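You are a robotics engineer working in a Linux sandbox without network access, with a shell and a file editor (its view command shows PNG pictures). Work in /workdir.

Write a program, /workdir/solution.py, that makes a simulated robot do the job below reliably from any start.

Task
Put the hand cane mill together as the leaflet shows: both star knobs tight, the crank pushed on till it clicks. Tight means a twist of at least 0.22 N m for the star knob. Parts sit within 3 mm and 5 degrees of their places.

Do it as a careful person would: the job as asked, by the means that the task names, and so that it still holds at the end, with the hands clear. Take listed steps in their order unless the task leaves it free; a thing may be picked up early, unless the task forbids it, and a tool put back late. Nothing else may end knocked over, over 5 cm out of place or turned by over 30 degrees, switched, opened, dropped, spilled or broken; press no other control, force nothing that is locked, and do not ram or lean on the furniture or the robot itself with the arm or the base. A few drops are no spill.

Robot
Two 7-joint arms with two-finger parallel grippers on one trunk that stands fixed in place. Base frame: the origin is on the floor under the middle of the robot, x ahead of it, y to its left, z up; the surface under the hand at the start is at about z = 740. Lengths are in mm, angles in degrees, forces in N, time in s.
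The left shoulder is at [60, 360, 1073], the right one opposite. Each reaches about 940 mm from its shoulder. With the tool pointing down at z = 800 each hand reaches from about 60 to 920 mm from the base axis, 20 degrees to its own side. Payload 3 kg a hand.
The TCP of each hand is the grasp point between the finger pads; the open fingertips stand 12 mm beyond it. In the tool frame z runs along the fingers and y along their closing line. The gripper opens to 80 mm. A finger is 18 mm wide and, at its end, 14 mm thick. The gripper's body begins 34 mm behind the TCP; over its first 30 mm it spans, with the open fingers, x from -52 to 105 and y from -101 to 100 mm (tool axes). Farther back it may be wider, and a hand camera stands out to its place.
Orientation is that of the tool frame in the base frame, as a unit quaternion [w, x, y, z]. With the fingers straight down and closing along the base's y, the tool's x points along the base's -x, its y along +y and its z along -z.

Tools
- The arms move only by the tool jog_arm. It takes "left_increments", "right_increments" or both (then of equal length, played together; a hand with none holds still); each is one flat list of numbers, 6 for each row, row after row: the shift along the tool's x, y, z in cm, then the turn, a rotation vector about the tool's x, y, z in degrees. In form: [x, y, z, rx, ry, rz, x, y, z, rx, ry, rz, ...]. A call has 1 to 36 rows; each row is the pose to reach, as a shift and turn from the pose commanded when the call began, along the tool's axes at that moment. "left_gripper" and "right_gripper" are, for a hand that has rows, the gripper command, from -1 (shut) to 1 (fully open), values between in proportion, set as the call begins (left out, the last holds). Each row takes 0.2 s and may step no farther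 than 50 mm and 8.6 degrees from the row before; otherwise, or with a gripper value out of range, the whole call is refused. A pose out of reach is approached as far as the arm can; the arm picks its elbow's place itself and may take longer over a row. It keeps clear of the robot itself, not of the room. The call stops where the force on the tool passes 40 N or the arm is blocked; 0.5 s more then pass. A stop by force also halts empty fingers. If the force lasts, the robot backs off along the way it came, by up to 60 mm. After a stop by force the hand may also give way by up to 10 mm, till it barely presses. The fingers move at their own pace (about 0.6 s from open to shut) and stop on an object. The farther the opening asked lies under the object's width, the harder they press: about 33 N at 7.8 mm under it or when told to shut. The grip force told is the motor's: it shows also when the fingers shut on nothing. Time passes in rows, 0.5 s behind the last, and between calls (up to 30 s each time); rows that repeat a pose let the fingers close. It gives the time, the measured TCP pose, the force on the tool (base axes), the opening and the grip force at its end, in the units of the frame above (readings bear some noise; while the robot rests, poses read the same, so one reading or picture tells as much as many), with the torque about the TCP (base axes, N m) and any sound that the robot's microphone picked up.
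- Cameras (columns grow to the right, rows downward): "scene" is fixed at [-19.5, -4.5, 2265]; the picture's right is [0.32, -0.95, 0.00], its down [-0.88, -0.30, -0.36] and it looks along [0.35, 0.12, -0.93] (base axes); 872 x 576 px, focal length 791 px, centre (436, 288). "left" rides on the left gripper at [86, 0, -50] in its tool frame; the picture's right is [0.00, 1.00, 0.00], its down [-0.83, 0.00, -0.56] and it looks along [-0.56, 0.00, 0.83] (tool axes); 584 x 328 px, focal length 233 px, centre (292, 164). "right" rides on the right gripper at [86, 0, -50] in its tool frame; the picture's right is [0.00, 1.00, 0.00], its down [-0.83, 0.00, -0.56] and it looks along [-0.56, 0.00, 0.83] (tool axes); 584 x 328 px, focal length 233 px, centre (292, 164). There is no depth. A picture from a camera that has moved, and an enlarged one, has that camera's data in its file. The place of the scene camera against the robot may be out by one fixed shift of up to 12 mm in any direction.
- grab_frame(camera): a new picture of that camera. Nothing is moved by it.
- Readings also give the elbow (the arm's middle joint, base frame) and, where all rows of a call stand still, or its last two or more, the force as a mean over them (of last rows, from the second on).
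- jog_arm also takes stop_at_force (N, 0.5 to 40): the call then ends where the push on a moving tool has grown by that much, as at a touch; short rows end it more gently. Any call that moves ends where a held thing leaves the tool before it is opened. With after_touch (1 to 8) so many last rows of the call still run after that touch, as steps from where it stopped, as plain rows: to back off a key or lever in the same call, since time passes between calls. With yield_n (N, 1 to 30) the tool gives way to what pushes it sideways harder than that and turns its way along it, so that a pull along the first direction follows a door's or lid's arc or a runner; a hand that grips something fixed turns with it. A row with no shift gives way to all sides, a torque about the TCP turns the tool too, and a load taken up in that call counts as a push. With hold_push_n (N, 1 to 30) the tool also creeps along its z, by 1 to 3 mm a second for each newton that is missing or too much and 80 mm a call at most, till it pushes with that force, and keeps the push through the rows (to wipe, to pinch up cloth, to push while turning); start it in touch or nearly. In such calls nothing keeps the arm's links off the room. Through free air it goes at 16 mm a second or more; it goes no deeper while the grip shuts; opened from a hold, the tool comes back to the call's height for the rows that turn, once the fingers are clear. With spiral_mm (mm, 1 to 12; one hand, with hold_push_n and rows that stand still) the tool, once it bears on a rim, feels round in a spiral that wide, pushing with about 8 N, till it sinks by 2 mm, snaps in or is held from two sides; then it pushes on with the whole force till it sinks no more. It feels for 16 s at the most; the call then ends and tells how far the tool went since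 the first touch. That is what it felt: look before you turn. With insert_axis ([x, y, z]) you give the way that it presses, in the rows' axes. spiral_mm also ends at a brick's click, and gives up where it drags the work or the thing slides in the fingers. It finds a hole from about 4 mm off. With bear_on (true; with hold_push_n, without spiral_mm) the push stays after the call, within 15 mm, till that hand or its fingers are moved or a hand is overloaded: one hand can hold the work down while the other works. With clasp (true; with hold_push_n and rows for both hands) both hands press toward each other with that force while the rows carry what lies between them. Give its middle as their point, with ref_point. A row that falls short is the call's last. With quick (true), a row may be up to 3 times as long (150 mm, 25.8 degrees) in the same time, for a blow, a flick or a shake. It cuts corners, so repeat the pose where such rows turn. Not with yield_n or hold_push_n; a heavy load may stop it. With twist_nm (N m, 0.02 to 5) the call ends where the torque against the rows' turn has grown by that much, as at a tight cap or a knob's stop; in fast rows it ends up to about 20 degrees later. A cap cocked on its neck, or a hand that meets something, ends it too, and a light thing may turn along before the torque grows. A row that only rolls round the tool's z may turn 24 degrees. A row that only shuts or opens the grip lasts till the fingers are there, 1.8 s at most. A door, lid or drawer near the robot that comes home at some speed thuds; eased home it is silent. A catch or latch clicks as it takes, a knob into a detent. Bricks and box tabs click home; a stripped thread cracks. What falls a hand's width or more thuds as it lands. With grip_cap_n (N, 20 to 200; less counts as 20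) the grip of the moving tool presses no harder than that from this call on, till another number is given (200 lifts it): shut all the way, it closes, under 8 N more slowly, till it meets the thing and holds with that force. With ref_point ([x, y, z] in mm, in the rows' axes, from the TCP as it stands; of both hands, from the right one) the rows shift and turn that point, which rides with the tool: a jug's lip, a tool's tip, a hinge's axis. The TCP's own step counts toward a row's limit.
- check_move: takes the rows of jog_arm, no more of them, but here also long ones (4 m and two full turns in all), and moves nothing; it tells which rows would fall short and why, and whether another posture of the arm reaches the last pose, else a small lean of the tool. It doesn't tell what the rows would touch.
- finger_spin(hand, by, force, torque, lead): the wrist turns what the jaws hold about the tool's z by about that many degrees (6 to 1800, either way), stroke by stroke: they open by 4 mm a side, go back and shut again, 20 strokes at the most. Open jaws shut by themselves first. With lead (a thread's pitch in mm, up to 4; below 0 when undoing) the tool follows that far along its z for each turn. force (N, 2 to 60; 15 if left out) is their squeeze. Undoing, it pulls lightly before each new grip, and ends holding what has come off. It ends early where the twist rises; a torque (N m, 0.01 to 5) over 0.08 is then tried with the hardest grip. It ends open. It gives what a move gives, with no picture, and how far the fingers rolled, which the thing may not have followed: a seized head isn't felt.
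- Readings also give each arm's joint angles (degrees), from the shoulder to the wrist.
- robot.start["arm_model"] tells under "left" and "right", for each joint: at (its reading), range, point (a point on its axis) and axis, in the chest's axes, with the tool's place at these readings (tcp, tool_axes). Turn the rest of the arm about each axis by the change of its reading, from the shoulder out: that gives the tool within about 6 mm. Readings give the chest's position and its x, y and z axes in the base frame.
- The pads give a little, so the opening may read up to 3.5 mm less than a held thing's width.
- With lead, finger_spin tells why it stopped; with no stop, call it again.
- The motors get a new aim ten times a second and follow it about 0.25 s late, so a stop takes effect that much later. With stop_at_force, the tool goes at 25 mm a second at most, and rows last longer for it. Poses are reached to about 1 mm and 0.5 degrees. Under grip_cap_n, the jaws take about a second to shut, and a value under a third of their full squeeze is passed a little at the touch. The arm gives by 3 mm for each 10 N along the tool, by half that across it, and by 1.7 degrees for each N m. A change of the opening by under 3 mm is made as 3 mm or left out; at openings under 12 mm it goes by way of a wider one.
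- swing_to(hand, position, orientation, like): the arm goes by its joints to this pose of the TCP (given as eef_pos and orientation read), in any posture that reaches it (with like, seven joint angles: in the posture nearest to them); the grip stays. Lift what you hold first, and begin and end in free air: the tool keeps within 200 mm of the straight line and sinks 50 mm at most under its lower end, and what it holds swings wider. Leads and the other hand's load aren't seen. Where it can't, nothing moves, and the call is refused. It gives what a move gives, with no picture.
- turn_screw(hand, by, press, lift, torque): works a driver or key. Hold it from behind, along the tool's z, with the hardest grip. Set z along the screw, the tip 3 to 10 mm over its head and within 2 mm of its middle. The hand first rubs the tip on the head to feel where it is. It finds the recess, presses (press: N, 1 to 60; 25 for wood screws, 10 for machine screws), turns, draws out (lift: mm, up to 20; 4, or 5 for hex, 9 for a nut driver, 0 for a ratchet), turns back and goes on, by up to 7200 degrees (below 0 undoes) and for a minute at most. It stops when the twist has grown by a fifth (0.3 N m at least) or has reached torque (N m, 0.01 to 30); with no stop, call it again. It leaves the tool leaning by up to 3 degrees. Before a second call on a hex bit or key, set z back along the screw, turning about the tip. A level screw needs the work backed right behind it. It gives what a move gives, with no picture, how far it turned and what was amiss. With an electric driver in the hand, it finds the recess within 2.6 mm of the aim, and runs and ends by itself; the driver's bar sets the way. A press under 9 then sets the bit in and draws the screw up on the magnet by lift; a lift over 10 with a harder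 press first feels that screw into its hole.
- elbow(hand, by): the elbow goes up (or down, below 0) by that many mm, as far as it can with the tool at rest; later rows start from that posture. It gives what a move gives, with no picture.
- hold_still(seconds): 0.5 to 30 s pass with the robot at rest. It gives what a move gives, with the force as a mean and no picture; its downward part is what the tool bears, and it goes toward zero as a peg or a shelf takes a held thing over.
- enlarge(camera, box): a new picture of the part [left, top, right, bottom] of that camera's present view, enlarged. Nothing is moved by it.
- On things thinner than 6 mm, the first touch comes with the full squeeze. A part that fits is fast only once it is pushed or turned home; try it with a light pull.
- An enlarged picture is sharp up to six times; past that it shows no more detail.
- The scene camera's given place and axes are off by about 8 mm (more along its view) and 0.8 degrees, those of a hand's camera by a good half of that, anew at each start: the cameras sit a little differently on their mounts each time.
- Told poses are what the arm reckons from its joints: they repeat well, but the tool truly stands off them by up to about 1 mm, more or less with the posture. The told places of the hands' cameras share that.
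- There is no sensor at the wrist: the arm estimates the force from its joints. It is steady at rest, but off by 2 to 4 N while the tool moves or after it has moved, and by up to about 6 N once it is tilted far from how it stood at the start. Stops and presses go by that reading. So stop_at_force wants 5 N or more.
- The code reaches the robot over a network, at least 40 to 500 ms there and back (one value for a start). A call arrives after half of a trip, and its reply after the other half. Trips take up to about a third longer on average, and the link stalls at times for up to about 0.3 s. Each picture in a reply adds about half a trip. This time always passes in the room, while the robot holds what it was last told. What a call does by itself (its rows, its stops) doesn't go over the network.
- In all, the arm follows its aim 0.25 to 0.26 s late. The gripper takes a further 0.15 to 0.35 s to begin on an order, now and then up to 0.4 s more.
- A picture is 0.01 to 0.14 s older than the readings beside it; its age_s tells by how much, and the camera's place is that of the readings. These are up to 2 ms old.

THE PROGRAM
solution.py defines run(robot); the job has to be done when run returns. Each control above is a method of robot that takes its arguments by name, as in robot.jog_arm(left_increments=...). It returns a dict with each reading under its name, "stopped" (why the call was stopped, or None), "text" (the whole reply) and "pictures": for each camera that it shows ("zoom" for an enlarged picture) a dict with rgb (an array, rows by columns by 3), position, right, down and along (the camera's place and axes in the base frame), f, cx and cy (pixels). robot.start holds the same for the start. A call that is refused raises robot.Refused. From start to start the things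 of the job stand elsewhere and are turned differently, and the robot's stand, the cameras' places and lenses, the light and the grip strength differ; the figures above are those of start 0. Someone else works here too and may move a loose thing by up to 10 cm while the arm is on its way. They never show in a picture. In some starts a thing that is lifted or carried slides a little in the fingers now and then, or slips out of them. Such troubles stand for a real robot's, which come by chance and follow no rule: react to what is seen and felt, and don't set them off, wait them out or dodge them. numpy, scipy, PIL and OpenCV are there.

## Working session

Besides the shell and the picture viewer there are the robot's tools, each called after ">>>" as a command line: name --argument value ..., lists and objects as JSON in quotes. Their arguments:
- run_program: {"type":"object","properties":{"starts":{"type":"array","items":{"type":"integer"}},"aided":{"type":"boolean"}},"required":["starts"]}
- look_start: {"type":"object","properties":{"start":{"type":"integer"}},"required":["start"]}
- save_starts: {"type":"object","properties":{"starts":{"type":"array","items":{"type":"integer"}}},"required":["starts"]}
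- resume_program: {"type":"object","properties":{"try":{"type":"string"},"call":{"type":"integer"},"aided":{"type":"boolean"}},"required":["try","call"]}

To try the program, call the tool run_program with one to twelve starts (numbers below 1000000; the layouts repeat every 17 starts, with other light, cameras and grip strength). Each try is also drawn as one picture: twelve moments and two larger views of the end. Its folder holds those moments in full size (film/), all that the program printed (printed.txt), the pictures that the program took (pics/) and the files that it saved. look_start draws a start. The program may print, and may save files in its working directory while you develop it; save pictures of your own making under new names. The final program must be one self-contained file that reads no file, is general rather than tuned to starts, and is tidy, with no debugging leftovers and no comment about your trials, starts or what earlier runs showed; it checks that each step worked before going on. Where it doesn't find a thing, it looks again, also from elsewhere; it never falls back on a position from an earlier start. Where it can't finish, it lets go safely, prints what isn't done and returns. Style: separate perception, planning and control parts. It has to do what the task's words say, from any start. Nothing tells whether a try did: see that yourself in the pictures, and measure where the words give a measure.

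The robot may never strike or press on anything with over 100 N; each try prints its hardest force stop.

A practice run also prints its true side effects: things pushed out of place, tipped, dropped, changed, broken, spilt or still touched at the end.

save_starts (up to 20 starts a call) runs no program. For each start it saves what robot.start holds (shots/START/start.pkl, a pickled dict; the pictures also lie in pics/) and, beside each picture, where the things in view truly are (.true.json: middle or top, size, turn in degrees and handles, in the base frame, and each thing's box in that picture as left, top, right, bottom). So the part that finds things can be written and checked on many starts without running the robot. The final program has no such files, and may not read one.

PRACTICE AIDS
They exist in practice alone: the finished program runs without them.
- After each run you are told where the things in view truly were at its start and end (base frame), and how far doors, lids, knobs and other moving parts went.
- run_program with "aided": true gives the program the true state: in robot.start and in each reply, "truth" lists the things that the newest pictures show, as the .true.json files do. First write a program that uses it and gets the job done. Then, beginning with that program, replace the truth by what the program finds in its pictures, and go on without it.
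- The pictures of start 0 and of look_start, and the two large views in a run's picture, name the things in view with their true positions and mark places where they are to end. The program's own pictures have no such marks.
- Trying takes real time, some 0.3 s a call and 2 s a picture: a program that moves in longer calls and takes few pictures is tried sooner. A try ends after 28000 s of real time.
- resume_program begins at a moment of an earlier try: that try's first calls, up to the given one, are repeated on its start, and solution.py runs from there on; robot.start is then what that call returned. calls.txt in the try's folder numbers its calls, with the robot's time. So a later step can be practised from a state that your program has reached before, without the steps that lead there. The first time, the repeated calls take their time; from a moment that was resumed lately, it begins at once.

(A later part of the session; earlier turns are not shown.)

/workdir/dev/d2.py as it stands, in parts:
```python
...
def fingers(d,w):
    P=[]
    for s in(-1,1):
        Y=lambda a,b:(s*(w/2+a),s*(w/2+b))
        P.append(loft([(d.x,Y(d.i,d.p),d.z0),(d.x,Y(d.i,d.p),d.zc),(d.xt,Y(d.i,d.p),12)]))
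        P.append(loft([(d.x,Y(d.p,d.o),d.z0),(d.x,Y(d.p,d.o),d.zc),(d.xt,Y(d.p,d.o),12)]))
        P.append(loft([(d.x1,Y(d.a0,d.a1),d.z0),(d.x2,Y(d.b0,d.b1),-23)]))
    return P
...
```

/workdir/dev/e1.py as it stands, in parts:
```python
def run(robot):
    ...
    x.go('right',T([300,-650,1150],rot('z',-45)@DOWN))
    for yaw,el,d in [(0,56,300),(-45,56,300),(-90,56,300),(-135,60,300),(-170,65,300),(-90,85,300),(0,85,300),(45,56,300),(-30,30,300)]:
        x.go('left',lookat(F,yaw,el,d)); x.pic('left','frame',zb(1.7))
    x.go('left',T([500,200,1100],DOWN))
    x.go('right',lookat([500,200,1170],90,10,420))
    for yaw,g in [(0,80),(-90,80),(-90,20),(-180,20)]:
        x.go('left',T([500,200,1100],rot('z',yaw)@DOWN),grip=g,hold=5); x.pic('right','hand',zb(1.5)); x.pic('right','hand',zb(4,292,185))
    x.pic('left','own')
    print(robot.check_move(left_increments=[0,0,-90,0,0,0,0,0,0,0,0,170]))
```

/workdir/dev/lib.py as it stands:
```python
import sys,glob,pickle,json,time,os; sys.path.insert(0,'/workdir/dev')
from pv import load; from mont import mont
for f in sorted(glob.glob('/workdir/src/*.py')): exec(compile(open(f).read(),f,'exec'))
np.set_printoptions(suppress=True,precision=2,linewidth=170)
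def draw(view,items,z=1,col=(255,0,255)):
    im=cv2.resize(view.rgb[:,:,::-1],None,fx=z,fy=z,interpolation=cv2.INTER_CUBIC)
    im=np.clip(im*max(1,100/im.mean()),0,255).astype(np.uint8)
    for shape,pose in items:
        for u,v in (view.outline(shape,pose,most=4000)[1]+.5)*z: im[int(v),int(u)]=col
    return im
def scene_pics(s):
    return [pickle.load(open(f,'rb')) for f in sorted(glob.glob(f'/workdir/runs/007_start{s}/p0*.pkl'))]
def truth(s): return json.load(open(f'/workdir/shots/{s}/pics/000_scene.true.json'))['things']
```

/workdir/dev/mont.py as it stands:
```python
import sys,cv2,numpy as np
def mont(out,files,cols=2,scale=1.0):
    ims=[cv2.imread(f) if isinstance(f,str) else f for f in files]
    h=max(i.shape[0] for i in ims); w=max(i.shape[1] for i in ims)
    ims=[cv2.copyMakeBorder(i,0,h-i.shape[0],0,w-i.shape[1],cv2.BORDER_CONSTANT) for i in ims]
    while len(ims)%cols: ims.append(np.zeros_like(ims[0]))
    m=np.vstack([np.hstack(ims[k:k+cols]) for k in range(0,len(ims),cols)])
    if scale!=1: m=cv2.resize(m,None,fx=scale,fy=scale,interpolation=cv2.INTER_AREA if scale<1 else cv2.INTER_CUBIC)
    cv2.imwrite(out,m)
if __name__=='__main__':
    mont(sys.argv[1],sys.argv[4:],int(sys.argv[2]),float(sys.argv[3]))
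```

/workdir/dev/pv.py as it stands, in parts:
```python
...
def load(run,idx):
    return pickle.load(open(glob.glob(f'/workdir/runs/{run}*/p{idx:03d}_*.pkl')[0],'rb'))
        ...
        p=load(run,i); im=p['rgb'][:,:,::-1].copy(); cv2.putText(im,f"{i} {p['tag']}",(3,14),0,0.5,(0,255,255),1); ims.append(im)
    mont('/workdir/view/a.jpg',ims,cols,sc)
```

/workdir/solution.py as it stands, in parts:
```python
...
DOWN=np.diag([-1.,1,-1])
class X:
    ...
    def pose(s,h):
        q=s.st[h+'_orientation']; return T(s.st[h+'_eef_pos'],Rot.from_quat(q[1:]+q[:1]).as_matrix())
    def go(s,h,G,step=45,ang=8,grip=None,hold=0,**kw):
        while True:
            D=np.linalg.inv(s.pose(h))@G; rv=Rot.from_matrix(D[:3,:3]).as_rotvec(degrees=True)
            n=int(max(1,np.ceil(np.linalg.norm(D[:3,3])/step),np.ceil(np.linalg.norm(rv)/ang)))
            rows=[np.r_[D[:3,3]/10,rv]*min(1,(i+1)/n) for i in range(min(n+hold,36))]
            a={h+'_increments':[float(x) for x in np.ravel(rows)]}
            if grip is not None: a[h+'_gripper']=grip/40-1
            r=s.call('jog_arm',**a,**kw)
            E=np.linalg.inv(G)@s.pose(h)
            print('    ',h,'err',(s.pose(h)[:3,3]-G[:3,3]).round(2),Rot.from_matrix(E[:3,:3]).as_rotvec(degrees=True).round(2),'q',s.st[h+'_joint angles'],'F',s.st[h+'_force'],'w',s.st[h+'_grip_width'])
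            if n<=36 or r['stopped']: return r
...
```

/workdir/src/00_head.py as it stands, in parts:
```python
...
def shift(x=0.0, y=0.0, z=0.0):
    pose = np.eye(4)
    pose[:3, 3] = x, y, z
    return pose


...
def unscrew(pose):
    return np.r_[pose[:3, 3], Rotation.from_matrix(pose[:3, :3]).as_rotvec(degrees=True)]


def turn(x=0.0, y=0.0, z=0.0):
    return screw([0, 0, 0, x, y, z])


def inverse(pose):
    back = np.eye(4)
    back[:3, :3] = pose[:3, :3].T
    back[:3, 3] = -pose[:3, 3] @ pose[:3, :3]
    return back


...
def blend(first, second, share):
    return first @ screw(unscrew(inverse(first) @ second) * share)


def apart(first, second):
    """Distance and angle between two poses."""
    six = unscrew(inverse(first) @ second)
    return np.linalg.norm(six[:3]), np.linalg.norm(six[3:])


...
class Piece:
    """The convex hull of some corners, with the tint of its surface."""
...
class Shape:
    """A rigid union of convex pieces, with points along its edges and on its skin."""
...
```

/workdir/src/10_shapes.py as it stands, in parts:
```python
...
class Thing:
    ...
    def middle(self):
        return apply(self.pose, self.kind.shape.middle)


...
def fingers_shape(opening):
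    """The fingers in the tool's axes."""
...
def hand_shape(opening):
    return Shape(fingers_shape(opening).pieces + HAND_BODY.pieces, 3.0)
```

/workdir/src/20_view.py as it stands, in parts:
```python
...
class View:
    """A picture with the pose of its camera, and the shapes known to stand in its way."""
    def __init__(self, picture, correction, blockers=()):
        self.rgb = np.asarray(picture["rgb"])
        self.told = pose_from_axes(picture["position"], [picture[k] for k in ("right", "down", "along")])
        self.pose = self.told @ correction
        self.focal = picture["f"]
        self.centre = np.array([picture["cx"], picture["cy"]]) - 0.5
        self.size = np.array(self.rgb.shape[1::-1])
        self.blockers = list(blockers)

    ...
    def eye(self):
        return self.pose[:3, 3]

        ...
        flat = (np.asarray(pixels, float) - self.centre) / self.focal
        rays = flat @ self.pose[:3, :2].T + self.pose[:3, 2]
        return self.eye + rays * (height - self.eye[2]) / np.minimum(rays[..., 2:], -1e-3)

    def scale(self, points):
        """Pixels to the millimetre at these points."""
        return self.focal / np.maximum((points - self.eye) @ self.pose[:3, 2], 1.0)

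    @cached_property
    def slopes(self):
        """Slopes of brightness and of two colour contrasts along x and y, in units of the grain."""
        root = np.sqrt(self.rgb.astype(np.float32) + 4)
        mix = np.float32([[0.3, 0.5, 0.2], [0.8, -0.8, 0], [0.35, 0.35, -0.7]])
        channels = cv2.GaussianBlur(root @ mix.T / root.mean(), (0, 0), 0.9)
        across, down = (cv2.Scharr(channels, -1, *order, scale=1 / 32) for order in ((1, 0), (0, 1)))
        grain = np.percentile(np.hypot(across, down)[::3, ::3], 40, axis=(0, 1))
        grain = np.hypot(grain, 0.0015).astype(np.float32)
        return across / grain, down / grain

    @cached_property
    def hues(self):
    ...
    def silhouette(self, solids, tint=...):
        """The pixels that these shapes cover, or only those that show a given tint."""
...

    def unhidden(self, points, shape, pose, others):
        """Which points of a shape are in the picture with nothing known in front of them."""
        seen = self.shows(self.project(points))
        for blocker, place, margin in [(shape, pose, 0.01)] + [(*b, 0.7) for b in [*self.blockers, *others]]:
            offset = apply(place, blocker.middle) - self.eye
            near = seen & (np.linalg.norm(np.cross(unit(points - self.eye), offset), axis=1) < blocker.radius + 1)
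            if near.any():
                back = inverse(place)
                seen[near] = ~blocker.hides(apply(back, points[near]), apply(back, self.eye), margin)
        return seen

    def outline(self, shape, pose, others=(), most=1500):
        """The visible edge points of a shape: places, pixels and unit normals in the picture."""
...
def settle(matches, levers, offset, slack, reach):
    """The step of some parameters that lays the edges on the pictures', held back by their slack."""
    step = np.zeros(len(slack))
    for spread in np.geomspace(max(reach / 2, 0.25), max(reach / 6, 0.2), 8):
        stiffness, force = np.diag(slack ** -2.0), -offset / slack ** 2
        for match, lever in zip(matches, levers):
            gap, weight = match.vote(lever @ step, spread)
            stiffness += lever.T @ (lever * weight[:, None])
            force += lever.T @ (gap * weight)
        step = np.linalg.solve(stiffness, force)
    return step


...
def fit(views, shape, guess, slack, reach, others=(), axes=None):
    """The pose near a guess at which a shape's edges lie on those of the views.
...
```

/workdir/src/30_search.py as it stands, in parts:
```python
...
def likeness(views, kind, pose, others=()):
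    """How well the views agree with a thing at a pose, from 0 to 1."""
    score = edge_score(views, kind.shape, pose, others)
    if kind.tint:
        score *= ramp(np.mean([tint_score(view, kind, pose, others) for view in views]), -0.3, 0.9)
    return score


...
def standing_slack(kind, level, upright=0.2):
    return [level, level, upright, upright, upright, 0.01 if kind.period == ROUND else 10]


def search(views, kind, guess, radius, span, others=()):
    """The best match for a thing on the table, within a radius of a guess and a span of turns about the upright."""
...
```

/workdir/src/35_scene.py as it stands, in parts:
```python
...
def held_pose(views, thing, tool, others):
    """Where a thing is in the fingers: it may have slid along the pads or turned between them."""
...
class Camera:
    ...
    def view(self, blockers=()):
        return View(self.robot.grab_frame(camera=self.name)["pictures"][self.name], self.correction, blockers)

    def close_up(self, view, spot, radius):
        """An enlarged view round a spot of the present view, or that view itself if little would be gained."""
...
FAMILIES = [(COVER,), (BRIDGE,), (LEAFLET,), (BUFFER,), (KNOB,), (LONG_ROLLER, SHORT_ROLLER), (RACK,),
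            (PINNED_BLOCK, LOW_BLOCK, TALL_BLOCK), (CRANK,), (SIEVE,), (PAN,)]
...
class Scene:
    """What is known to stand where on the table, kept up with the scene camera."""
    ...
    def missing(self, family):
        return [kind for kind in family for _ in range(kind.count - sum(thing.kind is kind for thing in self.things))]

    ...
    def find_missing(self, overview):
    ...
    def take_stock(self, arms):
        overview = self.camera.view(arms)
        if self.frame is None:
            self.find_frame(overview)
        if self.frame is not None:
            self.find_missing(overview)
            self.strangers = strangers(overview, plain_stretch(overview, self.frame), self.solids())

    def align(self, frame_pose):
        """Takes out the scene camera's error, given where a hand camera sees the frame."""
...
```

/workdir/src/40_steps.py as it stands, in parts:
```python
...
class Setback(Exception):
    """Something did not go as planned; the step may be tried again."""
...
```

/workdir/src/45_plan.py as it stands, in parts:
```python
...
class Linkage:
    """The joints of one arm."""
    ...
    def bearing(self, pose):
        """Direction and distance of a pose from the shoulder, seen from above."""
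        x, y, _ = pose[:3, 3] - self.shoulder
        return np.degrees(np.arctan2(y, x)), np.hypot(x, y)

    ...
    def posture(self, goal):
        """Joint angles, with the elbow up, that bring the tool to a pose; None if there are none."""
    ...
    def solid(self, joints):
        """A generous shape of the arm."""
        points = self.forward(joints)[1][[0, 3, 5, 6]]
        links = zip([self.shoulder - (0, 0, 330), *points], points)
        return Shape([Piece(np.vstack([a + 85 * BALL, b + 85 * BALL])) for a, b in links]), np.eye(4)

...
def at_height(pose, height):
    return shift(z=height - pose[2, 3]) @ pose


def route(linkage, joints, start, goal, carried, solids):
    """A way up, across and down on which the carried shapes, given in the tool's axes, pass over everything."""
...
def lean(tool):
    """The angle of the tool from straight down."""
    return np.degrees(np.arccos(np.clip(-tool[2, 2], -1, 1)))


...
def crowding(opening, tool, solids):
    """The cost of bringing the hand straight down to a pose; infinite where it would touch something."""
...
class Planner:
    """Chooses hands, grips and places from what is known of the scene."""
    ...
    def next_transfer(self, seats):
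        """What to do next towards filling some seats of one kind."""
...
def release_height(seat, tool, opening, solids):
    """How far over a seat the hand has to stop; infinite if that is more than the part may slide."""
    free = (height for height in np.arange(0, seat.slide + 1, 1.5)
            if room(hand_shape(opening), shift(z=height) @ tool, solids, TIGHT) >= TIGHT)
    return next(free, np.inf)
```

```bash
cd /workdir && cat >> src/35_scene.py <<'E'

    def refresh(self, arms):
        """Forgets the loose things that are seen to be gone, and looks for all that are missing."""
        overview = self.camera.view(arms)
        for thing in [thing for thing in self.things if thing.loose]:
            shape, others = thing.kind.shape, self.solids(thing)
            if not (overview.silhouette([thing.solid]) & overview.hidden).any():
                pose = fit([overview], shape, thing.pose, standing_slack(thing.kind, 3), 3, others)
                if likeness([overview], thing.kind, pose, others) < FAIR_MATCH:
                    self.things.remove(thing)
        self.find_missing(overview)

    def inspect(self, views, thing):
        """Measures a loose thing from close by, which also shows whether it was taken for its like."""
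        others = self.solids(thing)
        family = next(family for family in FAMILIES if thing.kind in family)
        guesses = [thing.pose] + [thing.pose @ turn(z=180)] * (thing.kind is COVER)
        return max((search(views, kind, guess, 10, min(20, kind.period), others) for kind in family for guess in guesses),
                   key=lambda match: match.score)

    def remeasure(self, views, thing, slack, reach):
        """Corrects a thing's pose by a little, if the views show it well enough."""
        others = self.solids(thing)
        pose = fit(views, thing.kind.shape, thing.pose, slack, reach, others)
        score = likeness(views, thing.kind, pose, others)
        if score > FAIR_MATCH:
            thing.pose, thing.score = pose, score
        return score > FAIR_MATCH
E
python3 - <<'E'
s=open('/workdir/src/20_view.py').read()
s=s.replace('''    def unhidden(self,''','''    @cached_property
    def hidden(self):
        return self.silhouette(self.blockers)

    def unhidden(self,''')
open('/workdir/src/20_view.py','w').write(s)
E
cat > src/60_arm.py <<'E'


# =============================================================================
# Control
# =============================================================================

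TOUCH = 8.0


class Arm:
    """One arm with its gripper and camera. It keeps track of its pose and of what it holds."""

    def __init__(self, robot, hand):
        self.robot = robot
        self.hand = hand
        self.linkage = Linkage(robot.start, hand)
        self.camera = Camera(robot, hand)
        self.reply = robot.start
        self.pose = self.measured
        self.lens = inverse(self.pose) @ View(robot.start["pictures"][hand], np.eye(4)).told
        self.held = None
        self.within = np.eye(4)
        outward = np.sign(self.linkage.shoulder[1])
        self.rest = shift(*self.linkage.shoulder + (40, 330 * outward, 60)) @ turn(z=60 * outward) @ DOWN

    def reading(self, name):
        return np.array(self.reply[f"{self.hand}_{name}"])

    @property
    def measured(self):
        pose = shift(*self.reading("eef_pos"))
        pose[:3, :3] = Rotation.from_quat(np.roll(self.reading("orientation"), -1)).as_matrix()
        return pose

    @property
    def joints(self):
        return self.reading("joint angles")

    @property
    def opening(self):
        return round(float(self.reading("grip_width")), 1)

    @property
    def solids(self):
        return [self.linkage.solid(self.joints), (hand_shape(round(self.opening)), self.pose)]

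    def call(self, control, expected=None, **arguments):
        try:
            self.reply = getattr(self.robot, control)(**arguments)
        except self.robot.Refused as refusal:
            raise Setback(f"the {self.hand} arm refused a move: {refusal}") from refusal
        self.pose = self.measured
        if expected is not None and self.is_at(expected, 1, 0.5):
            self.pose = blend(expected, self.pose, 0.4)
        if self.held:
            self.held.pose = self.pose @ self.within
        return self.reply["stopped"]

    def is_at(self, pose, distance, angle):
        return np.less(apart(self.pose, pose), (distance, angle)).all()

    def jog(self, poses, stride=40.0, opening=None, **options):
        """Takes the tool through some poses and tells why it was stopped, if it was."""
        rows = []
        for start, end in zip([self.pose, *poses], poses):
            count = int(max(np.divide(apart(start, end), (stride, 8)))) + 1
            rows += [blend(start, end, (k + 1) / count) for k in range(count)]
        if opening is not None:
            options[f"{self.hand}_gripper"] = opening / 40 - 1
        batch = list(itertools.takewhile(lambda row: apart(self.pose, row)[1] < 170, rows[:36]))
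        increments = np.array([unscrew(inverse(self.pose) @ row) for row in batch]) * [0.1, 0.1, 0.1, 1, 1, 1]
        stopped = self.call("jog_arm", batch[-1], **{f"{self.hand}_increments": increments.ravel().tolist()}, **options)
        if stopped or len(batch) == len(rows) or not self.is_at(batch[-1], 30, 6):
            return stopped
        return self.jog(rows[len(batch):], stride * 1.1, **options)

    def move(self, poses, stride=40.0, opening=None):
        """A move through free air."""
        stopped = self.jog(poses, stride, opening)
        if stopped or not self.is_at(poses[-1], 6, 3):
            raise Setback(f"the {self.hand} hand did not arrive: {stopped or 'out of reach'}")

    def feel(self, poses, stride=5.0, force=TOUCH):
        """A slow move that ends at a touch. Tells how far short of its end it stayed."""
        self.jog(poses, stride, stop_at_force=force)
        return apart(self.pose, poses[-1])[0]

    def swing(self, pose):
        """A move by the joints, which leaves the arm in an easy posture."""
        orientation = np.roll(Rotation.from_matrix(pose[:3, :3]).as_quat(), 1)
        self.call("swing_to", hand=self.hand, position=pose[:3, 3].tolist(), orientation=orientation.tolist(),
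                  like=self.linkage.posture(pose).tolist())

    def grasp(self, thing, grip):
        """Shuts the fingers and tells whether they hold something of the expected width."""
        self.jog([self.pose], opening=0)
        if max(grip.width - 4.5, 0.4) < self.opening < grip.width + 3 + grip.cost / 2:
            self.held, self.within = thing, inverse(grip.pose)
        return self.held is not None

    def release(self, opening):
        self.held = None
        self.jog([self.pose], opening=opening)

    def look(self, spot=None, radius=None):
        """A view of the hand's camera and, where that helps, an enlarged one round a spot."""
        view = self.camera.view()
        self.pose = view.told @ inverse(self.lens)
        if self.held:
            self.held.pose = self.pose @ self.within
        view.blockers = [(fingers_shape(self.opening), self.pose)]
        close = view if spot is None else self.camera.close_up(view, spot, radius)
        return [view] if close is view else [view, close]
E
cat > src/70_job.py <<'E'


# =============================================================================
# Job
# =============================================================================

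ATTEMPTS = 10
FRAME_SLACK = [1, 1, 0.5, 0.05, 0.05, 0.2]


class Job:
    def __init__(self, robot):
        self.arms = {hand: Arm(robot, hand) for hand in ("left", "right")}
        self.scene = Scene(robot)
        self.planner = Planner(self.scene, {hand: arm.linkage for hand, arm in self.arms.items()})
        self.filled = {}

    def arm_solids(self):
        return [solid for arm in self.arms.values() for solid in arm.solids]

    # Getting about

    def travel(self, arm, goal, opening=None):
        for other in self.arms.values():
            if other is not arm and goal is not arm.rest:
                self.park(other)
        carried = [(hand_shape(round(opening or arm.opening)), np.eye(4))]
        if arm.held:
            carried.append((arm.held.kind.shape, arm.within))
        way = route(arm.linkage, arm.joints, arm.pose, goal, carried, self.scene.solids(arm.held) + self.scene.strangers)
        arm.move(way, opening=opening)

    def park(self, arm):
        if not arm.is_at(arm.rest, 20, 10):
            self.travel(arm, arm.rest)

    # Getting to know the place

    def prepare(self):
        for arm in self.arms.values():
            arm.swing(arm.rest)
        self.scene.take_stock(self.arm_solids())
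        if self.scene.frame is None:
            raise Setback("the mill's frame is not to be seen")
        for arm in self.arms.values():
            self.calibrate(arm)

    def calibrate(self, arm):
        frame, views = self.scene.frame, []
        facing = arm.linkage.bearing(frame.pose)[0]
        for angle, opening in ((-80, 70), (0, 40), (80, 16)):
            self.travel(arm, shift(*frame.pose[:3, 3]) @ turn(z=facing + angle) @ shift(-30, 0, 225) @ DOWN, opening)
            views += arm.look()
        guess = search(views[1:2], FRAME, frame.pose, 40, 6).pose
        arm.camera.correction, pose = calibrate(views, guess)
        if likeness(views, FRAME, pose) < FAIR_MATCH:
            raise Setback(f"the {arm.hand} camera does not show the frame clearly")
        self.scene.align(pose)

    # Handling parts

    def take(self, arm, transfer):
        """Picks a part up; tells whether it lay as the plan took it to."""
        thing, grip, hold = transfer.thing, transfer.grip, transfer.take
        thing.pose = hold.pose
        self.travel(arm, shift(z=HOVER) @ hold.pose @ grip.pose, hold.opening)
        views = arm.look(thing.middle, thing.kind.shape.radius + 12)
        seen = self.scene.inspect(views, thing)
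        if seen.score < FAIR_MATCH:
            self.scene.things.remove(thing)
            raise Setback(f"the {thing.kind.name} is no longer where it was")
        planned = thing.kind
        thing.kind, thing.pose = seen.kind, seen.pose
        tool = thing.pose @ grip.pose
        if thing.kind is not planned or np.isinf(crowding(hold.opening, tool, self.scene.solids(thing))):
            return False
        above = shift(z=HOVER) @ tool
        if arm.feel([above, tool]) > 2 or not arm.grasp(thing, grip):
            arm.release(hold.opening)
            arm.move([above], 20)
            raise Setback(f"the fingers did not get the {thing.kind.name}")
        arm.move([shift(z=6) @ tool, above], 15)
        return True

    def put_down(self, arm, transfer):
        self.travel(arm, shift(z=30) @ transfer.leave.pose @ inverse(arm.within))
        self.sight(arm)
        tool = transfer.leave.pose @ inverse(arm.within)
        arm.feel([shift(z=20) @ tool, shift(z=-1) @ tool], 3)
        arm.release(transfer.leave.opening)
        arm.move([shift(z=HOVER) @ tool], 20)

    def sight(self, arm):
        """Measures how the held part sits in the fingers."""
        thing = arm.held
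        views = arm.look(thing.middle, thing.kind.shape.radius + 8)
        seen = held_pose(views, thing, arm.pose, self.scene.solids(thing))
        if seen.score < FAIR_MATCH:
            raise Setback(f"the {thing.kind.name} is not in the fingers as it should be")
        thing.pose, arm.within = seen.pose, inverse(arm.pose) @ seen.pose
        return views

    def insert(self, arm, transfer):
        frame, seat, thing = self.scene.frame, transfer.seat, transfer.thing
        place = inverse(frame.pose) @ transfer.leave.pose

        def tool_at(*offset):
            return frame.pose @ shift(*offset) @ place @ inverse(arm.within)

        self.travel(arm, tool_at(*seat.stations[0]))
        for here, there in zip(seat.stations, [*seat.stations[1:], None]):
            self.scene.remeasure(self.sight(arm), frame, FRAME_SLACK, 2)
            if there and arm.feel([tool_at(*here), tool_at(*there)], 10) > 2:
                raise Setback(f"the {thing.kind.name} met something on its way in")
        height = release_height(seat, tool_at(), transfer.leave.opening, self.scene.solids(thing))
        height = min(height, seat.slide)
        entry = tool_at(*seat.stations[-1])
        if thing.kind is KNOB:
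            self.screw_on(arm, entry, tool_at())
        elif thing.kind is CRANK:
            self.push_on(arm, entry, tool_at())
        else:
            short = arm.feel([entry, entry, tool_at(0, 0, height or -1)], 3)
            if short > 2.5:
                raise Setback(f"the {thing.kind.name} stuck {short:.0f} mm short of its seat")
        arm.release(transfer.leave.opening)
        thing.pose, thing.loose = frame.pose @ place, False
        arm.move([shift(z=5) @ arm.pose, at_height(arm.pose, TABLE + ABOVE_ALL + 20)], 15)
        views = arm.look(thing.middle, thing.kind.shape.radius + 8)
        self.scene.remeasure(views, thing, [1, 1, 3, 1, 1, 1], 3)
        thing.pose = frame.pose @ place
        self.filled[seat] = thing

    def screw_on(self, arm, entry, home):
        arm.feel([entry, entry, home], 2, 6)
        for _ in range(6):
            if arm.call("finger_spin", hand=arm.hand, by=1800, force=15, torque=0.3, lead=1.25):
                break

    def push_on(self, arm, entry, home):
        arm.feel([entry, entry, blend(entry, home, 1.3)], 2, 30)

    def do_step(self, seats):
        for _ in range(ATTEMPTS):
            open_seats = [seat for seat in seats if seat not in self.filled]
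            if not open_seats:
                return
            self.scene.refresh(self.arm_solids())
            transfer = self.planner.next_transfer(open_seats)
            arm = self.arms[transfer.hand]
            if self.take(arm, transfer):
                (self.insert if transfer.seat else self.put_down)(arm, transfer)

    def run(self):
        self.prepare()
        for seats in LEAFLET_STEPS:
            self.do_step(seats)
        for arm in self.arms.values():
            self.park(arm)


def run(robot):
    Job(robot).run()
E
cat > dev/debug.py <<'E'


# ---------------- development hooks (not part of the final program) ----------------
import pickle as _pk, time as _tm, traceback as _tb, os as _os, io as _io, resource as _rs
cv2.setNumThreads(1)
np.set_printoptions(suppress=True, precision=2, linewidth=200)
class _G: log=None; n=0; pic=0; t=0; img=0; job=None; truth=None
def _log(*a):
    if _G.log is None: _G.log=open('log.txt','w',buffering=1)
    print(*a,file=_G.log)
def _v(x,d=1): return '['+' '.join(f'{v:.{d}f}' for v in np.ravel(x))+']'
class _Robot:
    def __init__(s,r): s._r=r; s.start=r.start; s.Refused=r.Refused
    def __getattr__(s,name):
        def f(**kw):
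            _G.n+=1
            try: r=getattr(s._r,name)(**kw)
            except s._r.Refused as e: _log(f'  {_G.n} {name} REFUSED',e); raise
            _G.t=r.get('time',_G.t); _G.truth=r.get('truth') or _G.truth
            if name not in('grab_frame','enlarge'):
                h=kw.get('hand') or ('left' if 'left_increments' in kw else 'right')
                inc=kw.get(h+'_increments',[]); opt={k.replace(h+'_',''):(round(v,2) if isinstance(v,float) else v) for k,v in kw.items() if not k.endswith('increments') and k not in('hand','position','orientation','like')}
                extra={k:v for k,v in r.items() if not k.startswith(('left_','right_','chest','text','truth','pictures','time')) and 'joints allow' not in k and v is not None}
                _log(f"  {_G.n} {_G.t:.0f}s {h[0]} {name[:5]} n{len(inc)//6}",opt or '',_v(r[h+'_eef_pos']),'F',_v(r[h+'_force'],0),'M',_v(r[h+'_moment'],2),'w',r[h+'_grip_width'],'q',_v(r[h+'_joint angles'],0),('## '+str(extra)) if extra else '')
            return r
        return f
_CONST={}
def _consts():
    if not _CONST:
        for k,v in list(globals().items()):
            if isinstance(v,Kind): _CONST['k'+v.name]=v; _CONST['s'+v.name]=v.shape
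        for i,st in enumerate(LEAFLET_STEPS):
            for j,se in enumerate(st): _CONST[f'seat{i}_{j}']=se
    return _CONST
class _P(_pk.Pickler):
    def persistent_id(s,o):
        if isinstance(o,_Robot): return 'robot'
        if isinstance(o,(Kind,Shape,Seat)):
            for k,v in _consts().items():
                if v is o: return k
        if isinstance(o,Shape): return ('shape',[(p.corners,p.tint) for p in o.pieces],o.spacing)
        if isinstance(o,View): return ('view',cv2.imencode('.png',o.rgb)[1],o.told,o.pose,o.focal,o.centre,o.blockers)
        if isinstance(o,type) and globals().get(o.__name__) is o and o.__module__==Shape.__module__: return ('class',o.__name__)
class _U(_pk.Unpickler):
    robot=None
    def persistent_load(s,k):
        if k=='robot': return s.robot
        if isinstance(k,str): return _consts()[k]
        if k[0]=='class': return globals()[k[1]]
        if k[0]=='shape': return Shape([Piece(*p) for p in k[1]],k[2])
        v=View.__new__(View); v.rgb=cv2.imdecode(k[1],1); v.told,v.pose,v.focal,v.centre,v.blockers=k[2:]; v.size=np.array(v.rgb.shape[1::-1]); return v
def _dump(o,f): _P(open(f,'wb')).dump(o)
def _undump(f,robot=None): u=_U(open(f,'rb')); u.robot=robot; return u.load()
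def _shot(tag,views,solids,data=None):
    _os.makedirs('dbg',exist_ok=True); _G.img+=1; ims=[]
    for v in views:
        im=v.rgb[:,:,::-1]; im=np.clip(im*max(1,100/im.mean()),0,255).astype(np.uint8)
        for sh,po in solids:
            for u,w in v.outline(sh,po,most=1500)[1]+.5: im[int(w),int(u)]=(255,0,255)
        cv2.putText(im,f'{_G.img} {tag}',(3,12),0,.45,(0,255,255)); ims.append(im)
    cv2.imwrite(f'dbg/{_G.img:03d}.jpg',np.hstack(ims),[1,88])
    if data is not None: _dump((views,data),f'dbg/{_G.img:03d}.pkl')
    return f'<{_G.img}>'
def _wrap(owner,name,before=None,after=None):
    d=owner if isinstance(owner,dict) else None
    if not (name in d if d else hasattr(owner,name)): return
    f=d[name] if d else getattr(owner,name)
    def g(*a,**k):
        b=before(*a,**k) if before else None
        r=f(*a,**k)
        if after: after(r,b,*a,**k)
        return r
    if d: d[name]=g
    else: setattr(owner,name,g)
def _d(a,b): return _v(unscrew(inverse(a)@b))
def _tr(th):
    c=[x for x in _G.truth or [] if x['name']==th.kind.name]
    if not c: return ''
    x=min(c,key=lambda x:np.linalg.norm(x['centre']-th.middle)); return f"truth-est {_v(x['centre']-th.middle)} tilt {x['tilt']}"
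def _hooks():
    exec(open('/workdir/dev/hooks.py').read(),globals())
_run=run
def run(robot):
    _hooks(); r=_Robot(robot); t0=_tm.time()
    try:
        if _RESUME:
            job=_undump(_RESUME,r); _G.job=job; _G.n=int(_RESUME.split('_c')[-1].split('.')[0])
            if _EXP: exec(open(_EXP).read(),{**globals(),'job':job,'robot':r})
            else: job.prepare=lambda:None; job.run()
        else: _run(r)
    except BaseException as e:
        _log(_tb.format_exc()); print('EXC',repr(e)[:300])
    print('filled',len(_G.job.filled),'cpu %.0f wall %.0f rss %d'%(_tm.process_time(),_tm.time()-t0,_rs.getrusage(0).ru_maxrss/1024))
E
cat > dev/hooks.py <<'E'
def _state(s,seats):
    _G.job=s; i=[k for k,x in enumerate(LEAFLET_STEPS) if x[0] is seats[0]][0]
    if all(x in s.filled for x in seats): return
    s.__dict__.pop('prepare',None); _dump(s,f'state{i:02d}_c{_G.n}.pkl'); _log(f'==== STEP {i} {seats[0].kind.name} call {_G.n} t {_G.t}')
    if i>=_STOP: raise SystemExit('stop')
_wrap(Job,'do_step',_state)
_wrap(Job,'prepare',lambda s:setattr(_G,'job',s))
_wrap(Setback,'__init__',lambda s,*a:_log('!! SETBACK',*a))
_wrap(Scene,'take_stock',None,lambda r,b,s,*a:_log('stock',' '.join(f"{t.kind.name[:4]}{t.score*100:.0f}" for t in s.things),'strangers',[(_v(sh.middle[:2],0),round(sh.radius)) for sh,_ in s.strangers]))
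_wrap(Scene,'refresh',lambda s,*a:list(s.things),lambda r,b,s,*a:[_log('refresh','gone' if t in b else 'new',t.kind.name,_v(t.middle,0),'%.2f'%t.score) for t in b+s.things if (t in b)!=(t in s.things)])
_wrap(globals(),'calibrate',None,lambda r,b,views,fr:_log('calib',_v(unscrew(r[0]),2),'frame',_v(unscrew(r[1]),2),'score %.2f'%likeness(views,FRAME,r[1]),_shot('cal',views,[(FRAME.shape,r[1])],fr)))
_wrap(Scene,'inspect',None,lambda r,b,s,views,th:_log('inspect',th.kind.name[:6],'' if r.kind is th.kind else '->'+r.kind.name,'%.2f'%r.score,_d(th.pose,r.pose),_tr(r),_shot('insp',views,[r.solid],(s,th))))
_wrap(globals(),'held_pose',None,lambda r,b,views,th,tool,others:_log('held',th.kind.name[:6],'%.2f'%r.score,_v(unscrew(inverse(tool)@r.pose@inverse(th.pose)@tool)),_tr(r),_shot('held',views,[r.solid],(th,tool,others))))
_wrap(Scene,'remeasure',lambda s,v,th,*a:th.pose,lambda r,b,s,views,th,*a:_log('remeasure',th.kind.name[:6],r,'%.2f'%th.score,_d(b,th.pose),_tr(th),_shot('rem',views,[th.solid],(s,th,b)) if th.kind is not FRAME else ''))
_wrap(Planner,'next_transfer',None,lambda p,b,*a:_log('PLAN',p.thing.kind.name,p.hand,'seat' if p.seat else 'MOVE','from',_v(p.take.pose[:2,3],0),'to',_v(p.leave.pose[:3,3],0),'cost %.0f+%.0f'%(p.take.cost,p.leave.cost),'w',p.grip.width,'lean %.0f'%lean(p.take.pose@p.grip.pose)))
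E
cat > dev/build.sh <<'E'
#!/bin/bash
# build.sh final | build.sh [STOP] [RESUME_PKL] [EXP]
cd /workdir
cat src/*.py > solution.py
if [ "$1" != final ]; then
  cat dev/debug.py >> solution.py
  R=${2:+/workdir/$2}; X=${3:+/workdir/$3}
  echo "_STOP=${1:-99}; _RESUME='$R'; _EXP='$X'" >> solution.py
fi
python3 -c "exec(open('solution.py').read())"
E
chmod +x dev/build.sh; bash dev/build.sh; df -h /workdir | tail -1
```

```text
/dev/vda        252G  2.0G   80G   3% /
```

>>> run_program --starts '[10,11]' --aided true

```text
start 10: the program ran to its end; ended at 162 s after 71 calls; force stops 0; side effects: mill sieve is still touched; picture: runs/008_start10/film.png
truly, at the start (base frame, mm): juice pan middle [366.0, 216.0, 752.0], turned 161.0 degrees; pulp sieve middle [414.0, 492.0, 750.0], turned -74.0 degrees; low bearing block middle [635.0, 89.0, 749.0], turned -89.0 degrees; tall bearing block middle [685.0, 304.0, 764.0], turned 10.0 degrees; pinned bearing block middle [641.0, -314.0, 755.0], turned -174.0 degrees; rubber buffer middle [406.0, -70.0, 748.0], turned -53.0 degrees; low bearing block middle [622.0, -127.0, 749.0], turned -179.0 degrees; tall bearing block middle [527.0, -215.0, 764.0], turned 175.0 degrees; pinned bearing block middle [646.0, 25.0, 755.0], turned 89.0 degrees; rubber buffer middle [725.0, 1.0, 748.0], turned -100.0 degrees; short roller middle [605.0, 440.0, 776.0], turned 31.0 degrees; long roller middle [684.0, 472.0, 776.0], turned 31.0 degrees; bridge plate middle [741.0, 135.0, 759.0], turned -87.0 degrees; gear cover middle [724.0, 636.0, 811.0], turned 97.0 degrees; star knob middle [808.0, -169.0, 754.0], turned -124.0 degrees; star knob middle [450.0, -328.0, 754.0], turned 137.0 degrees
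truly, at the end (base frame, mm): juice pan middle [544.0, 197.0, 762.0], turned 96.0 degrees; pulp sieve middle [544.0, 201.0, 783.0], turned -84.0 degrees; low bearing block middle [635.0, 89.0, 749.0], turned -89.0 degrees; tall bearing block middle [685.0, 304.0, 764.0], turned 10.0 degrees; pinned bearing block middle [641.0, -314.0, 755.0], turned -174.0 degrees; rubber buffer middle [406.0, -70.0, 748.0], turned -53.0 degrees; low bearing block middle [622.0, -127.0, 749.0], turned -179.0 degrees; tall bearing block middle [527.0, -215.0, 764.0], turned 175.0 degrees; pinned bearing block middle [646.0, 25.0, 755.0], turned 89.0 degrees; rubber buffer middle [725.0, 1.0, 748.0], turned -100.0 degrees; short roller middle [605.0, 440.0, 776.0], turned 31.0 degrees; long roller middle [684.0, 472.0, 776.0], turned 31.0 degrees; bridge plate middle [741.0, 135.0, 759.0], turned -87.0 degrees; gear cover middle [724.0, 636.0, 811.0], turned 97.0 degrees; star knob middle [808.0, -169.0, 754.0], turned -124.0 degrees; star knob middle [450.0, -328.0, 754.0], turned 137.0 degrees
EXC Setback('the pulp sieve stuck 10 mm short of its seat')
filled 1 cpu 14 wall 173 rss 192

start 11: the program ran to its end; ended at 140 s after 76 calls; force stops 0; side effects: mill sieve is still touched; picture: runs/008_start11/film.png
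truly, at the start (base frame, mm): juice pan middle [398.0, 272.0, 752.0], turned -67.0 degrees; pulp sieve middle [524.0, 490.0, 750.0], turned 11.0 degrees; low bearing block middle [656.0, -175.0, 749.0], turned 47.0 degrees; tall bearing block middle [543.0, -222.0, 764.0], turned 18.0 degrees; pinned bearing block middle [360.0, -144.0, 755.0], turned 116.0 degrees; rubber buffer middle [805.0, -303.0, 748.0], turned -51.0 degrees; low bearing block middle [443.0, -180.0, 749.0], turned 35.0 degrees; tall bearing block middle [551.0, -134.0, 764.0], turned 140.0 degrees; pinned bearing block middle [639.0, -277.0, 755.0], turned -28.0 degrees; rubber buffer middle [395.0, -295.0, 748.0], turned -148.0 degrees; short roller middle [652.0, 422.0, 776.0], turned -6.0 degrees; long roller middle [734.0, 400.0, 776.0], turned -6.0 degrees; bridge plate middle [709.0, 27.0, 759.0], turned -56.0 degrees; gear cover middle [635.0, 685.0, 811.0], turned 179.0 degrees; star knob middle [604.0, 9.0, 754.0], turned -177.0 degrees; star knob middle [528.0, -322.0, 754.0], turned 68.0 degrees
truly, at the end (base frame, mm): juice pan middle [565.0, 143.0, 762.0], turned -92.0 degrees; pulp sieve middle [564.0, 146.0, 785.0], turned -92.0 degrees; low bearing block middle [656.0, -175.0, 749.0], turned 47.0 degrees; tall bearing block middle [543.0, -222.0, 764.0], turned 18.0 degrees; pinned bearing block middle [360.0, -144.0, 755.0], turned 116.0 degrees; rubber buffer middle [805.0, -303.0, 748.0], turned -51.0 degrees; low bearing block middle [443.0, -180.0, 749.0], turned 35.0 degrees; tall bearing block middle [551.0, -134.0, 764.0], turned 140.0 degrees; pinned bearing block middle [639.0, -277.0, 755.0], turned -28.0 degrees; rubber buffer middle [395.0, -295.0, 748.0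], turned -148.0 degrees; short roller middle [652.0, 422.0, 776.0], turned -6.0 degrees; long roller middle [734.0, 400.0, 776.0], turned -6.0 degrees; bridge plate middle [709.0, 27.0, 759.0], turned -56.0 degrees; gear cover middle [635.0, 685.0, 811.0], turned 179.0 degrees; star knob middle [604.0, 9.0, 754.0], turned -177.0 degrees; star knob middle [528.0, -322.0, 754.0], turned 68.0 degrees
EXC Setback('the pulp sieve stuck 12 mm short of its seat')
filled 1 cpu 13 wall 159 rss 191
```

```bash
cd /workdir && cut -c1-190 runs/008_start11/log.txt | head -85; cat > dev/dv.py <<'E'
import sys,glob,cv2,numpy as np
sys.path.insert(0,'/workdir/dev')
from mont import mont
# dv.py cols scale RUN:ids ...   ids like 3 5-7 (suffix a/b = first/last view only)
cols=int(sys.argv[1]); sc=float(sys.argv[2]); ims=[]
for a in sys.argv[3:]:
    if ':' in a: run,a=a.split(':'); run=run.replace('_','_start')
    sel=a[-1] if a[-1] in 'ab' else ''; a=a.rstrip('ab')
    for i in range(int(a.split('-')[0]),int(a.split('-')[-1])+1):
        im=cv2.imread(f'/workdir/runs/{run}/dbg/{i:03d}.jpg'); w=584 if im.shape[0]==328 else 872
        parts=[im[:,k:k+w] for k in range(0,im.shape[1],w)]
        ims+=parts[:1] if sel=='a' else parts[-1:] if sel=='b' else parts
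mont('/workdir/view/a.jpg',ims,cols,sc)
E
python3 dev/dv.py 3 1 008_11:1 3-9
```

```text
  1 4s l swing n0  [99.7 689.3 1133.3] F [0 0 -0] M [-0.07 0.04 0.16] w 80.0 q [-81 -42 -2 147 -1 74 -22] 
  2 7s r swing n0  [100.1 -689.8 1132.6] F [1 -0 -1] M [0.13 0.23 -0.14] w 80.0 q [-80 -42 -2 147 -1 74 -22] 
stock fram58 gear71 brid79 leaf46 rubb76 rubb78 star67 star60 shor45 long40 roll57 tall68 pinn64 tall65 low 63 pinn65 low 62 cran60 pulp62 juic70 brid0 strangers [('[888 616]', 121), ('[887 
  23 26s l jog_a n36 {'gripper': 0.75} [557.2 181.1 965.5] F [-1 1 -0] M [-0.20 -0.26 0.12] w 70.1 q [-15 6 35 129 -4 46 -80] 
  25 31s l jog_a n15 {'gripper': 0.0} [524.6 164.8 964.3] F [-1 1 1] M [-0.07 -0.06 0.22] w 40.0 q [-10 1 33 135 -1 44 1] 
  27 35s l jog_a n15 {'gripper': -0.6} [536.3 128.2 965.1] F [-0 1 -1] M [-0.21 -0.07 0.09] w 16.1 q [-11 6 37 129 -5 46 87] 
calib [-1.09 -1.16 7.32 0.44 0.31 0.27] frame [564.58 145.15 740.09 0.40 -0.50 -2.82] score 0.52 <1>
  30 44s l jog_a n36  [164.0 695.6 1130.1] F [0 -1 0] M [0.05 -0.08 0.05] w 16.1 q [-47 -40 -21 144 -14 75 -0] 
  31 45s l jog_a n4  [100.5 689.6 1133.2] F [0 -1 0] M [-0.08 -0.06 0.18] w 16.1 q [-52 -46 -24 147 -18 77 -6] 
  32 53s r jog_a n36 {'gripper': 0.75} [652.8 -150.9 1132.9] F [1 1 -1] M [0.10 0.23 -0.03] w 70.1 q [-27 20 54 92 -16 77 70] 
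  33 58s r jog_a n18 {'gripper': 0.75} [539.7 162.9 965.5] F [1 1 1] M [-0.03 0.19 0.01] w 70.1 q [12 45 49 83 -36 68 101] 
  35 62s r jog_a n15 {'gripper': 0.0} [543.0 124.1 965.3] F [1 3 1] M [-0.09 0.23 0.00] w 40.0 q [-2 48 62 91 -45 69 24] 
  37 66s r jog_a n15 {'gripper': -0.6} [582.3 120.0 965.2] F [-0 -1 -2] M [0.09 0.18 0.12] w 16.1 q [-2 58 69 81 -54 77 -56] 
calib [-0.13 1.11 -7.73 -0.57 -0.17 -0.06] frame [563.91 145.28 739.95 0.04 0.33 -3.17] score 0.62 <2>
==== STEP 0 juice pan call 39 t 66.3
refresh gone star knob [602 8 754] 0.60
PLAN juice pan right seat from [397 274] to [564 145 748] cost 2+0 w 2.5 lean 0
  44 73s r jog_a n16 {'gripper': -0.6} [348.5 253.5 830.7] F [1 0 1] M [0.04 0.32 -0.05] w 16.1 q [18 63 60 92 -61 63 -16] 
inspect juice   0.55 [-3.0 1.4 -0.6 0.2 0.2 -0.3] truth-est [0.6 1.6 -0.2] tilt 0 <3>
  47 77s r jog_a n14 {'stop_at_force': 8.0} [348.6 251.0 767.0] F [2 -1 2] M [0.22 0.49 0.02] w 16.1 q [20 68 56 90 -65 59 -15] 
  48 78s r jog_a n1 {'gripper': -1.0} [347.8 250.8 766.8] F [2 -1 1] M [0.19 0.53 0.14] w 2.5 q [20 68 56 91 -65 59 -15] 
  49 79s r jog_a n5  [347.9 249.3 832.3] F [-1 1 -2] M [-0.07 0.11 0.10] w 2.5 q [17 63 61 93 -61 63 -16] 
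  50 83s r jog_a n14  [511.5 148.6 967.6] F [-1 1 -0] M [-0.10 0.40 -0.03] w 2.5 q [-1 52 68 91 -50 72 -12] 
held juice  0.50 [-0.9 0.3 0.9 -0.4 0.1 0.7] truth-est [0.3 -0.4 0.3] tilt 1 <4>
remeasure frame True 0.67 [0.2 -0.7 -0.1 -0.0 -0.0 0.0]  
  52 91s r jog_a n19 {'stop_at_force': 8.0} [510.4 147.3 793.1] F [1 1 1] M [0.11 0.30 -0.06] w 2.5 q [4 65 56 92 -61 58 -8] 
held juice  0.53 [-0.7 0.1 2.0 -0.1 -1.8 0.0] truth-est [0.2 -2.3 2.3] tilt 1 <5>
remeasure frame True 0.58 [0.7 0.1 0.6 0.0 0.0 -0.1]  
  54 94s r jog_a n10 {'stop_at_force': 8.0} [512.0 145.7 777.9] F [2 -0 2] M [0.34 0.34 0.03] w 2.5 q [6 66 54 90 -61 59 -8] 
  55 95s r jog_a n1 {'gripper': -0.68} [512.0 145.7 776.6] F [2 -1 1] M [0.30 0.39 0.07] w 12.4 q [6 66 54 90 -61 59 -8] 
  56 98s r jog_a n13  [511.9 145.7 961.8] F [0 -1 -1] M [0.23 0.20 0.02] w 12.4 q [0 52 66 90 -50 73 -13] 
remeasure juice  True 0.61 [-2.5 -0.2 0.2 -0.8 -0.4 0.0] truth-est [0.2 0.9 1.4] tilt 0 <6>
==== STEP 1 pulp sieve call 58 t 98.2
PLAN pulp sieve left seat from [527 492] to [565 145 761] cost 2+0 w 4.8 lean 0
  65 108s r jog_a n36  [502.0 -561.9 1135.6] F [2 -0 -0] M [0.19 0.40 0.00] w 12.4 q [-123 41 115 121 -37 82 -1] 
  66 113s r jog_a n17  [101.0 -690.7 1135.1] F [0 -1 0] M [0.19 0.14 0.05] w 12.4 q [-164 99 136 138 -58 126 41] 
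  67 119s l jog_a n27 {'gripper': -0.53} [524.1 493.8 823.1] F [1 -0 -0] M [-0.02 0.08 0.00] w 18.9 q [-16 17 -0 140 -0 23 -5] 
inspect pulp s  0.50 [-3.7 -1.9 -0.2 -0.0 0.1 0.1] truth-est [-0.2 0.7 -1.1] tilt 0 <7>
  69 123s l jog_a n15 {'stop_at_force': 8.0} [520.8 488.2 758.1] F [2 -1 -0] M [-0.01 0.11 0.31] w 18.9 q [-15 27 -0 139 -1 14 -4] 
  70 124s l jog_a n1 {'gripper': -1.0} [520.8 488.2 757.9] F [2 -1 -0] M [-0.01 0.09 0.31] w 5.3 q [-15 27 -0 139 -1 14 -4] 
  71 126s l jog_a n5  [520.0 488.4 822.8] F [0 0 -2] M [-0.08 -0.12 0.05] w 5.3 q [-15 16 -0 141 -1 23 -4] 
  72 130s l jog_a n21  [564.3 148.0 959.6] F [1 0 0] M [-0.10 0.22 0.07] w 5.3 q [4 9 19 126 -4 46 -68] 
held pulp s 0.62 [-1.5 -1.3 2.7 0.3 -0.1 0.7] truth-est [1.4 1.1 2.3] tilt 0 <8>
remeasure frame True 0.43 [-0.8 0.5 -0.4 0.0 -0.1 0.2]  
  74 138s l jog_a n18 {'stop_at_force': 8.0} [567.5 150.9 800.6] F [-1 -0 0] M [-0.12 -0.06 0.23] w 5.3 q [5 28 16 126 -17 27 -58] 
held pulp s 0.55 [0.6 -0.2 -0.9 -0.1 -1.1 0.0] truth-est [1.3 1.2 1.1] tilt 0 <9>
remeasure frame True 0.40 [-1.7 0.1 0.2 -0.0 -0.0 -0.1]  
  76 140s l jog_a n10 {'stop_at_force': 8.0} [563.9 150.1 792.0] F [-0 0 2] M [-0.11 0.09 0.16] w 5.3 q [7 29 14 126 -18 27 -57] ## {'stopped': "stopped in row 8 (left hand): the force on th
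!! SETBACK the pulp sieve stuck 12 mm short of its seat
Traceback (most recent call last):
  File "solution.py", line 1645, in run
    else: _run(r)
          ~~~~^^^
  File "solution.py", line 1555, in run
    Job(robot).run()
    ~~~~~~~~~~~~~~^^
  File "solution.py", line 1549, in run
    self.do_step(seats)
    ~~~~~~~~~~~~^^^^^^^
  File "solution.py", line 1625, in g
    r=f(*a,**k)
  File "solution.py", line 1544, in do_step
    (self.insert if transfer.seat else self.put_down)(arm, transfer)
    ~~~~~~~~~~~~~~~~~~~~~~~~~~~~~~~~~~~~~~~~~~~~~~~~~^^^^^^^^^^^^^^^
  File "solution.py", line 1517, in insert
    raise Setback(f"the {thing.kind.name} stuck {short:.0f} mm short of its seat")
<run_path>.Setback: the pulp sieve stuck 12 mm short of its seat
```

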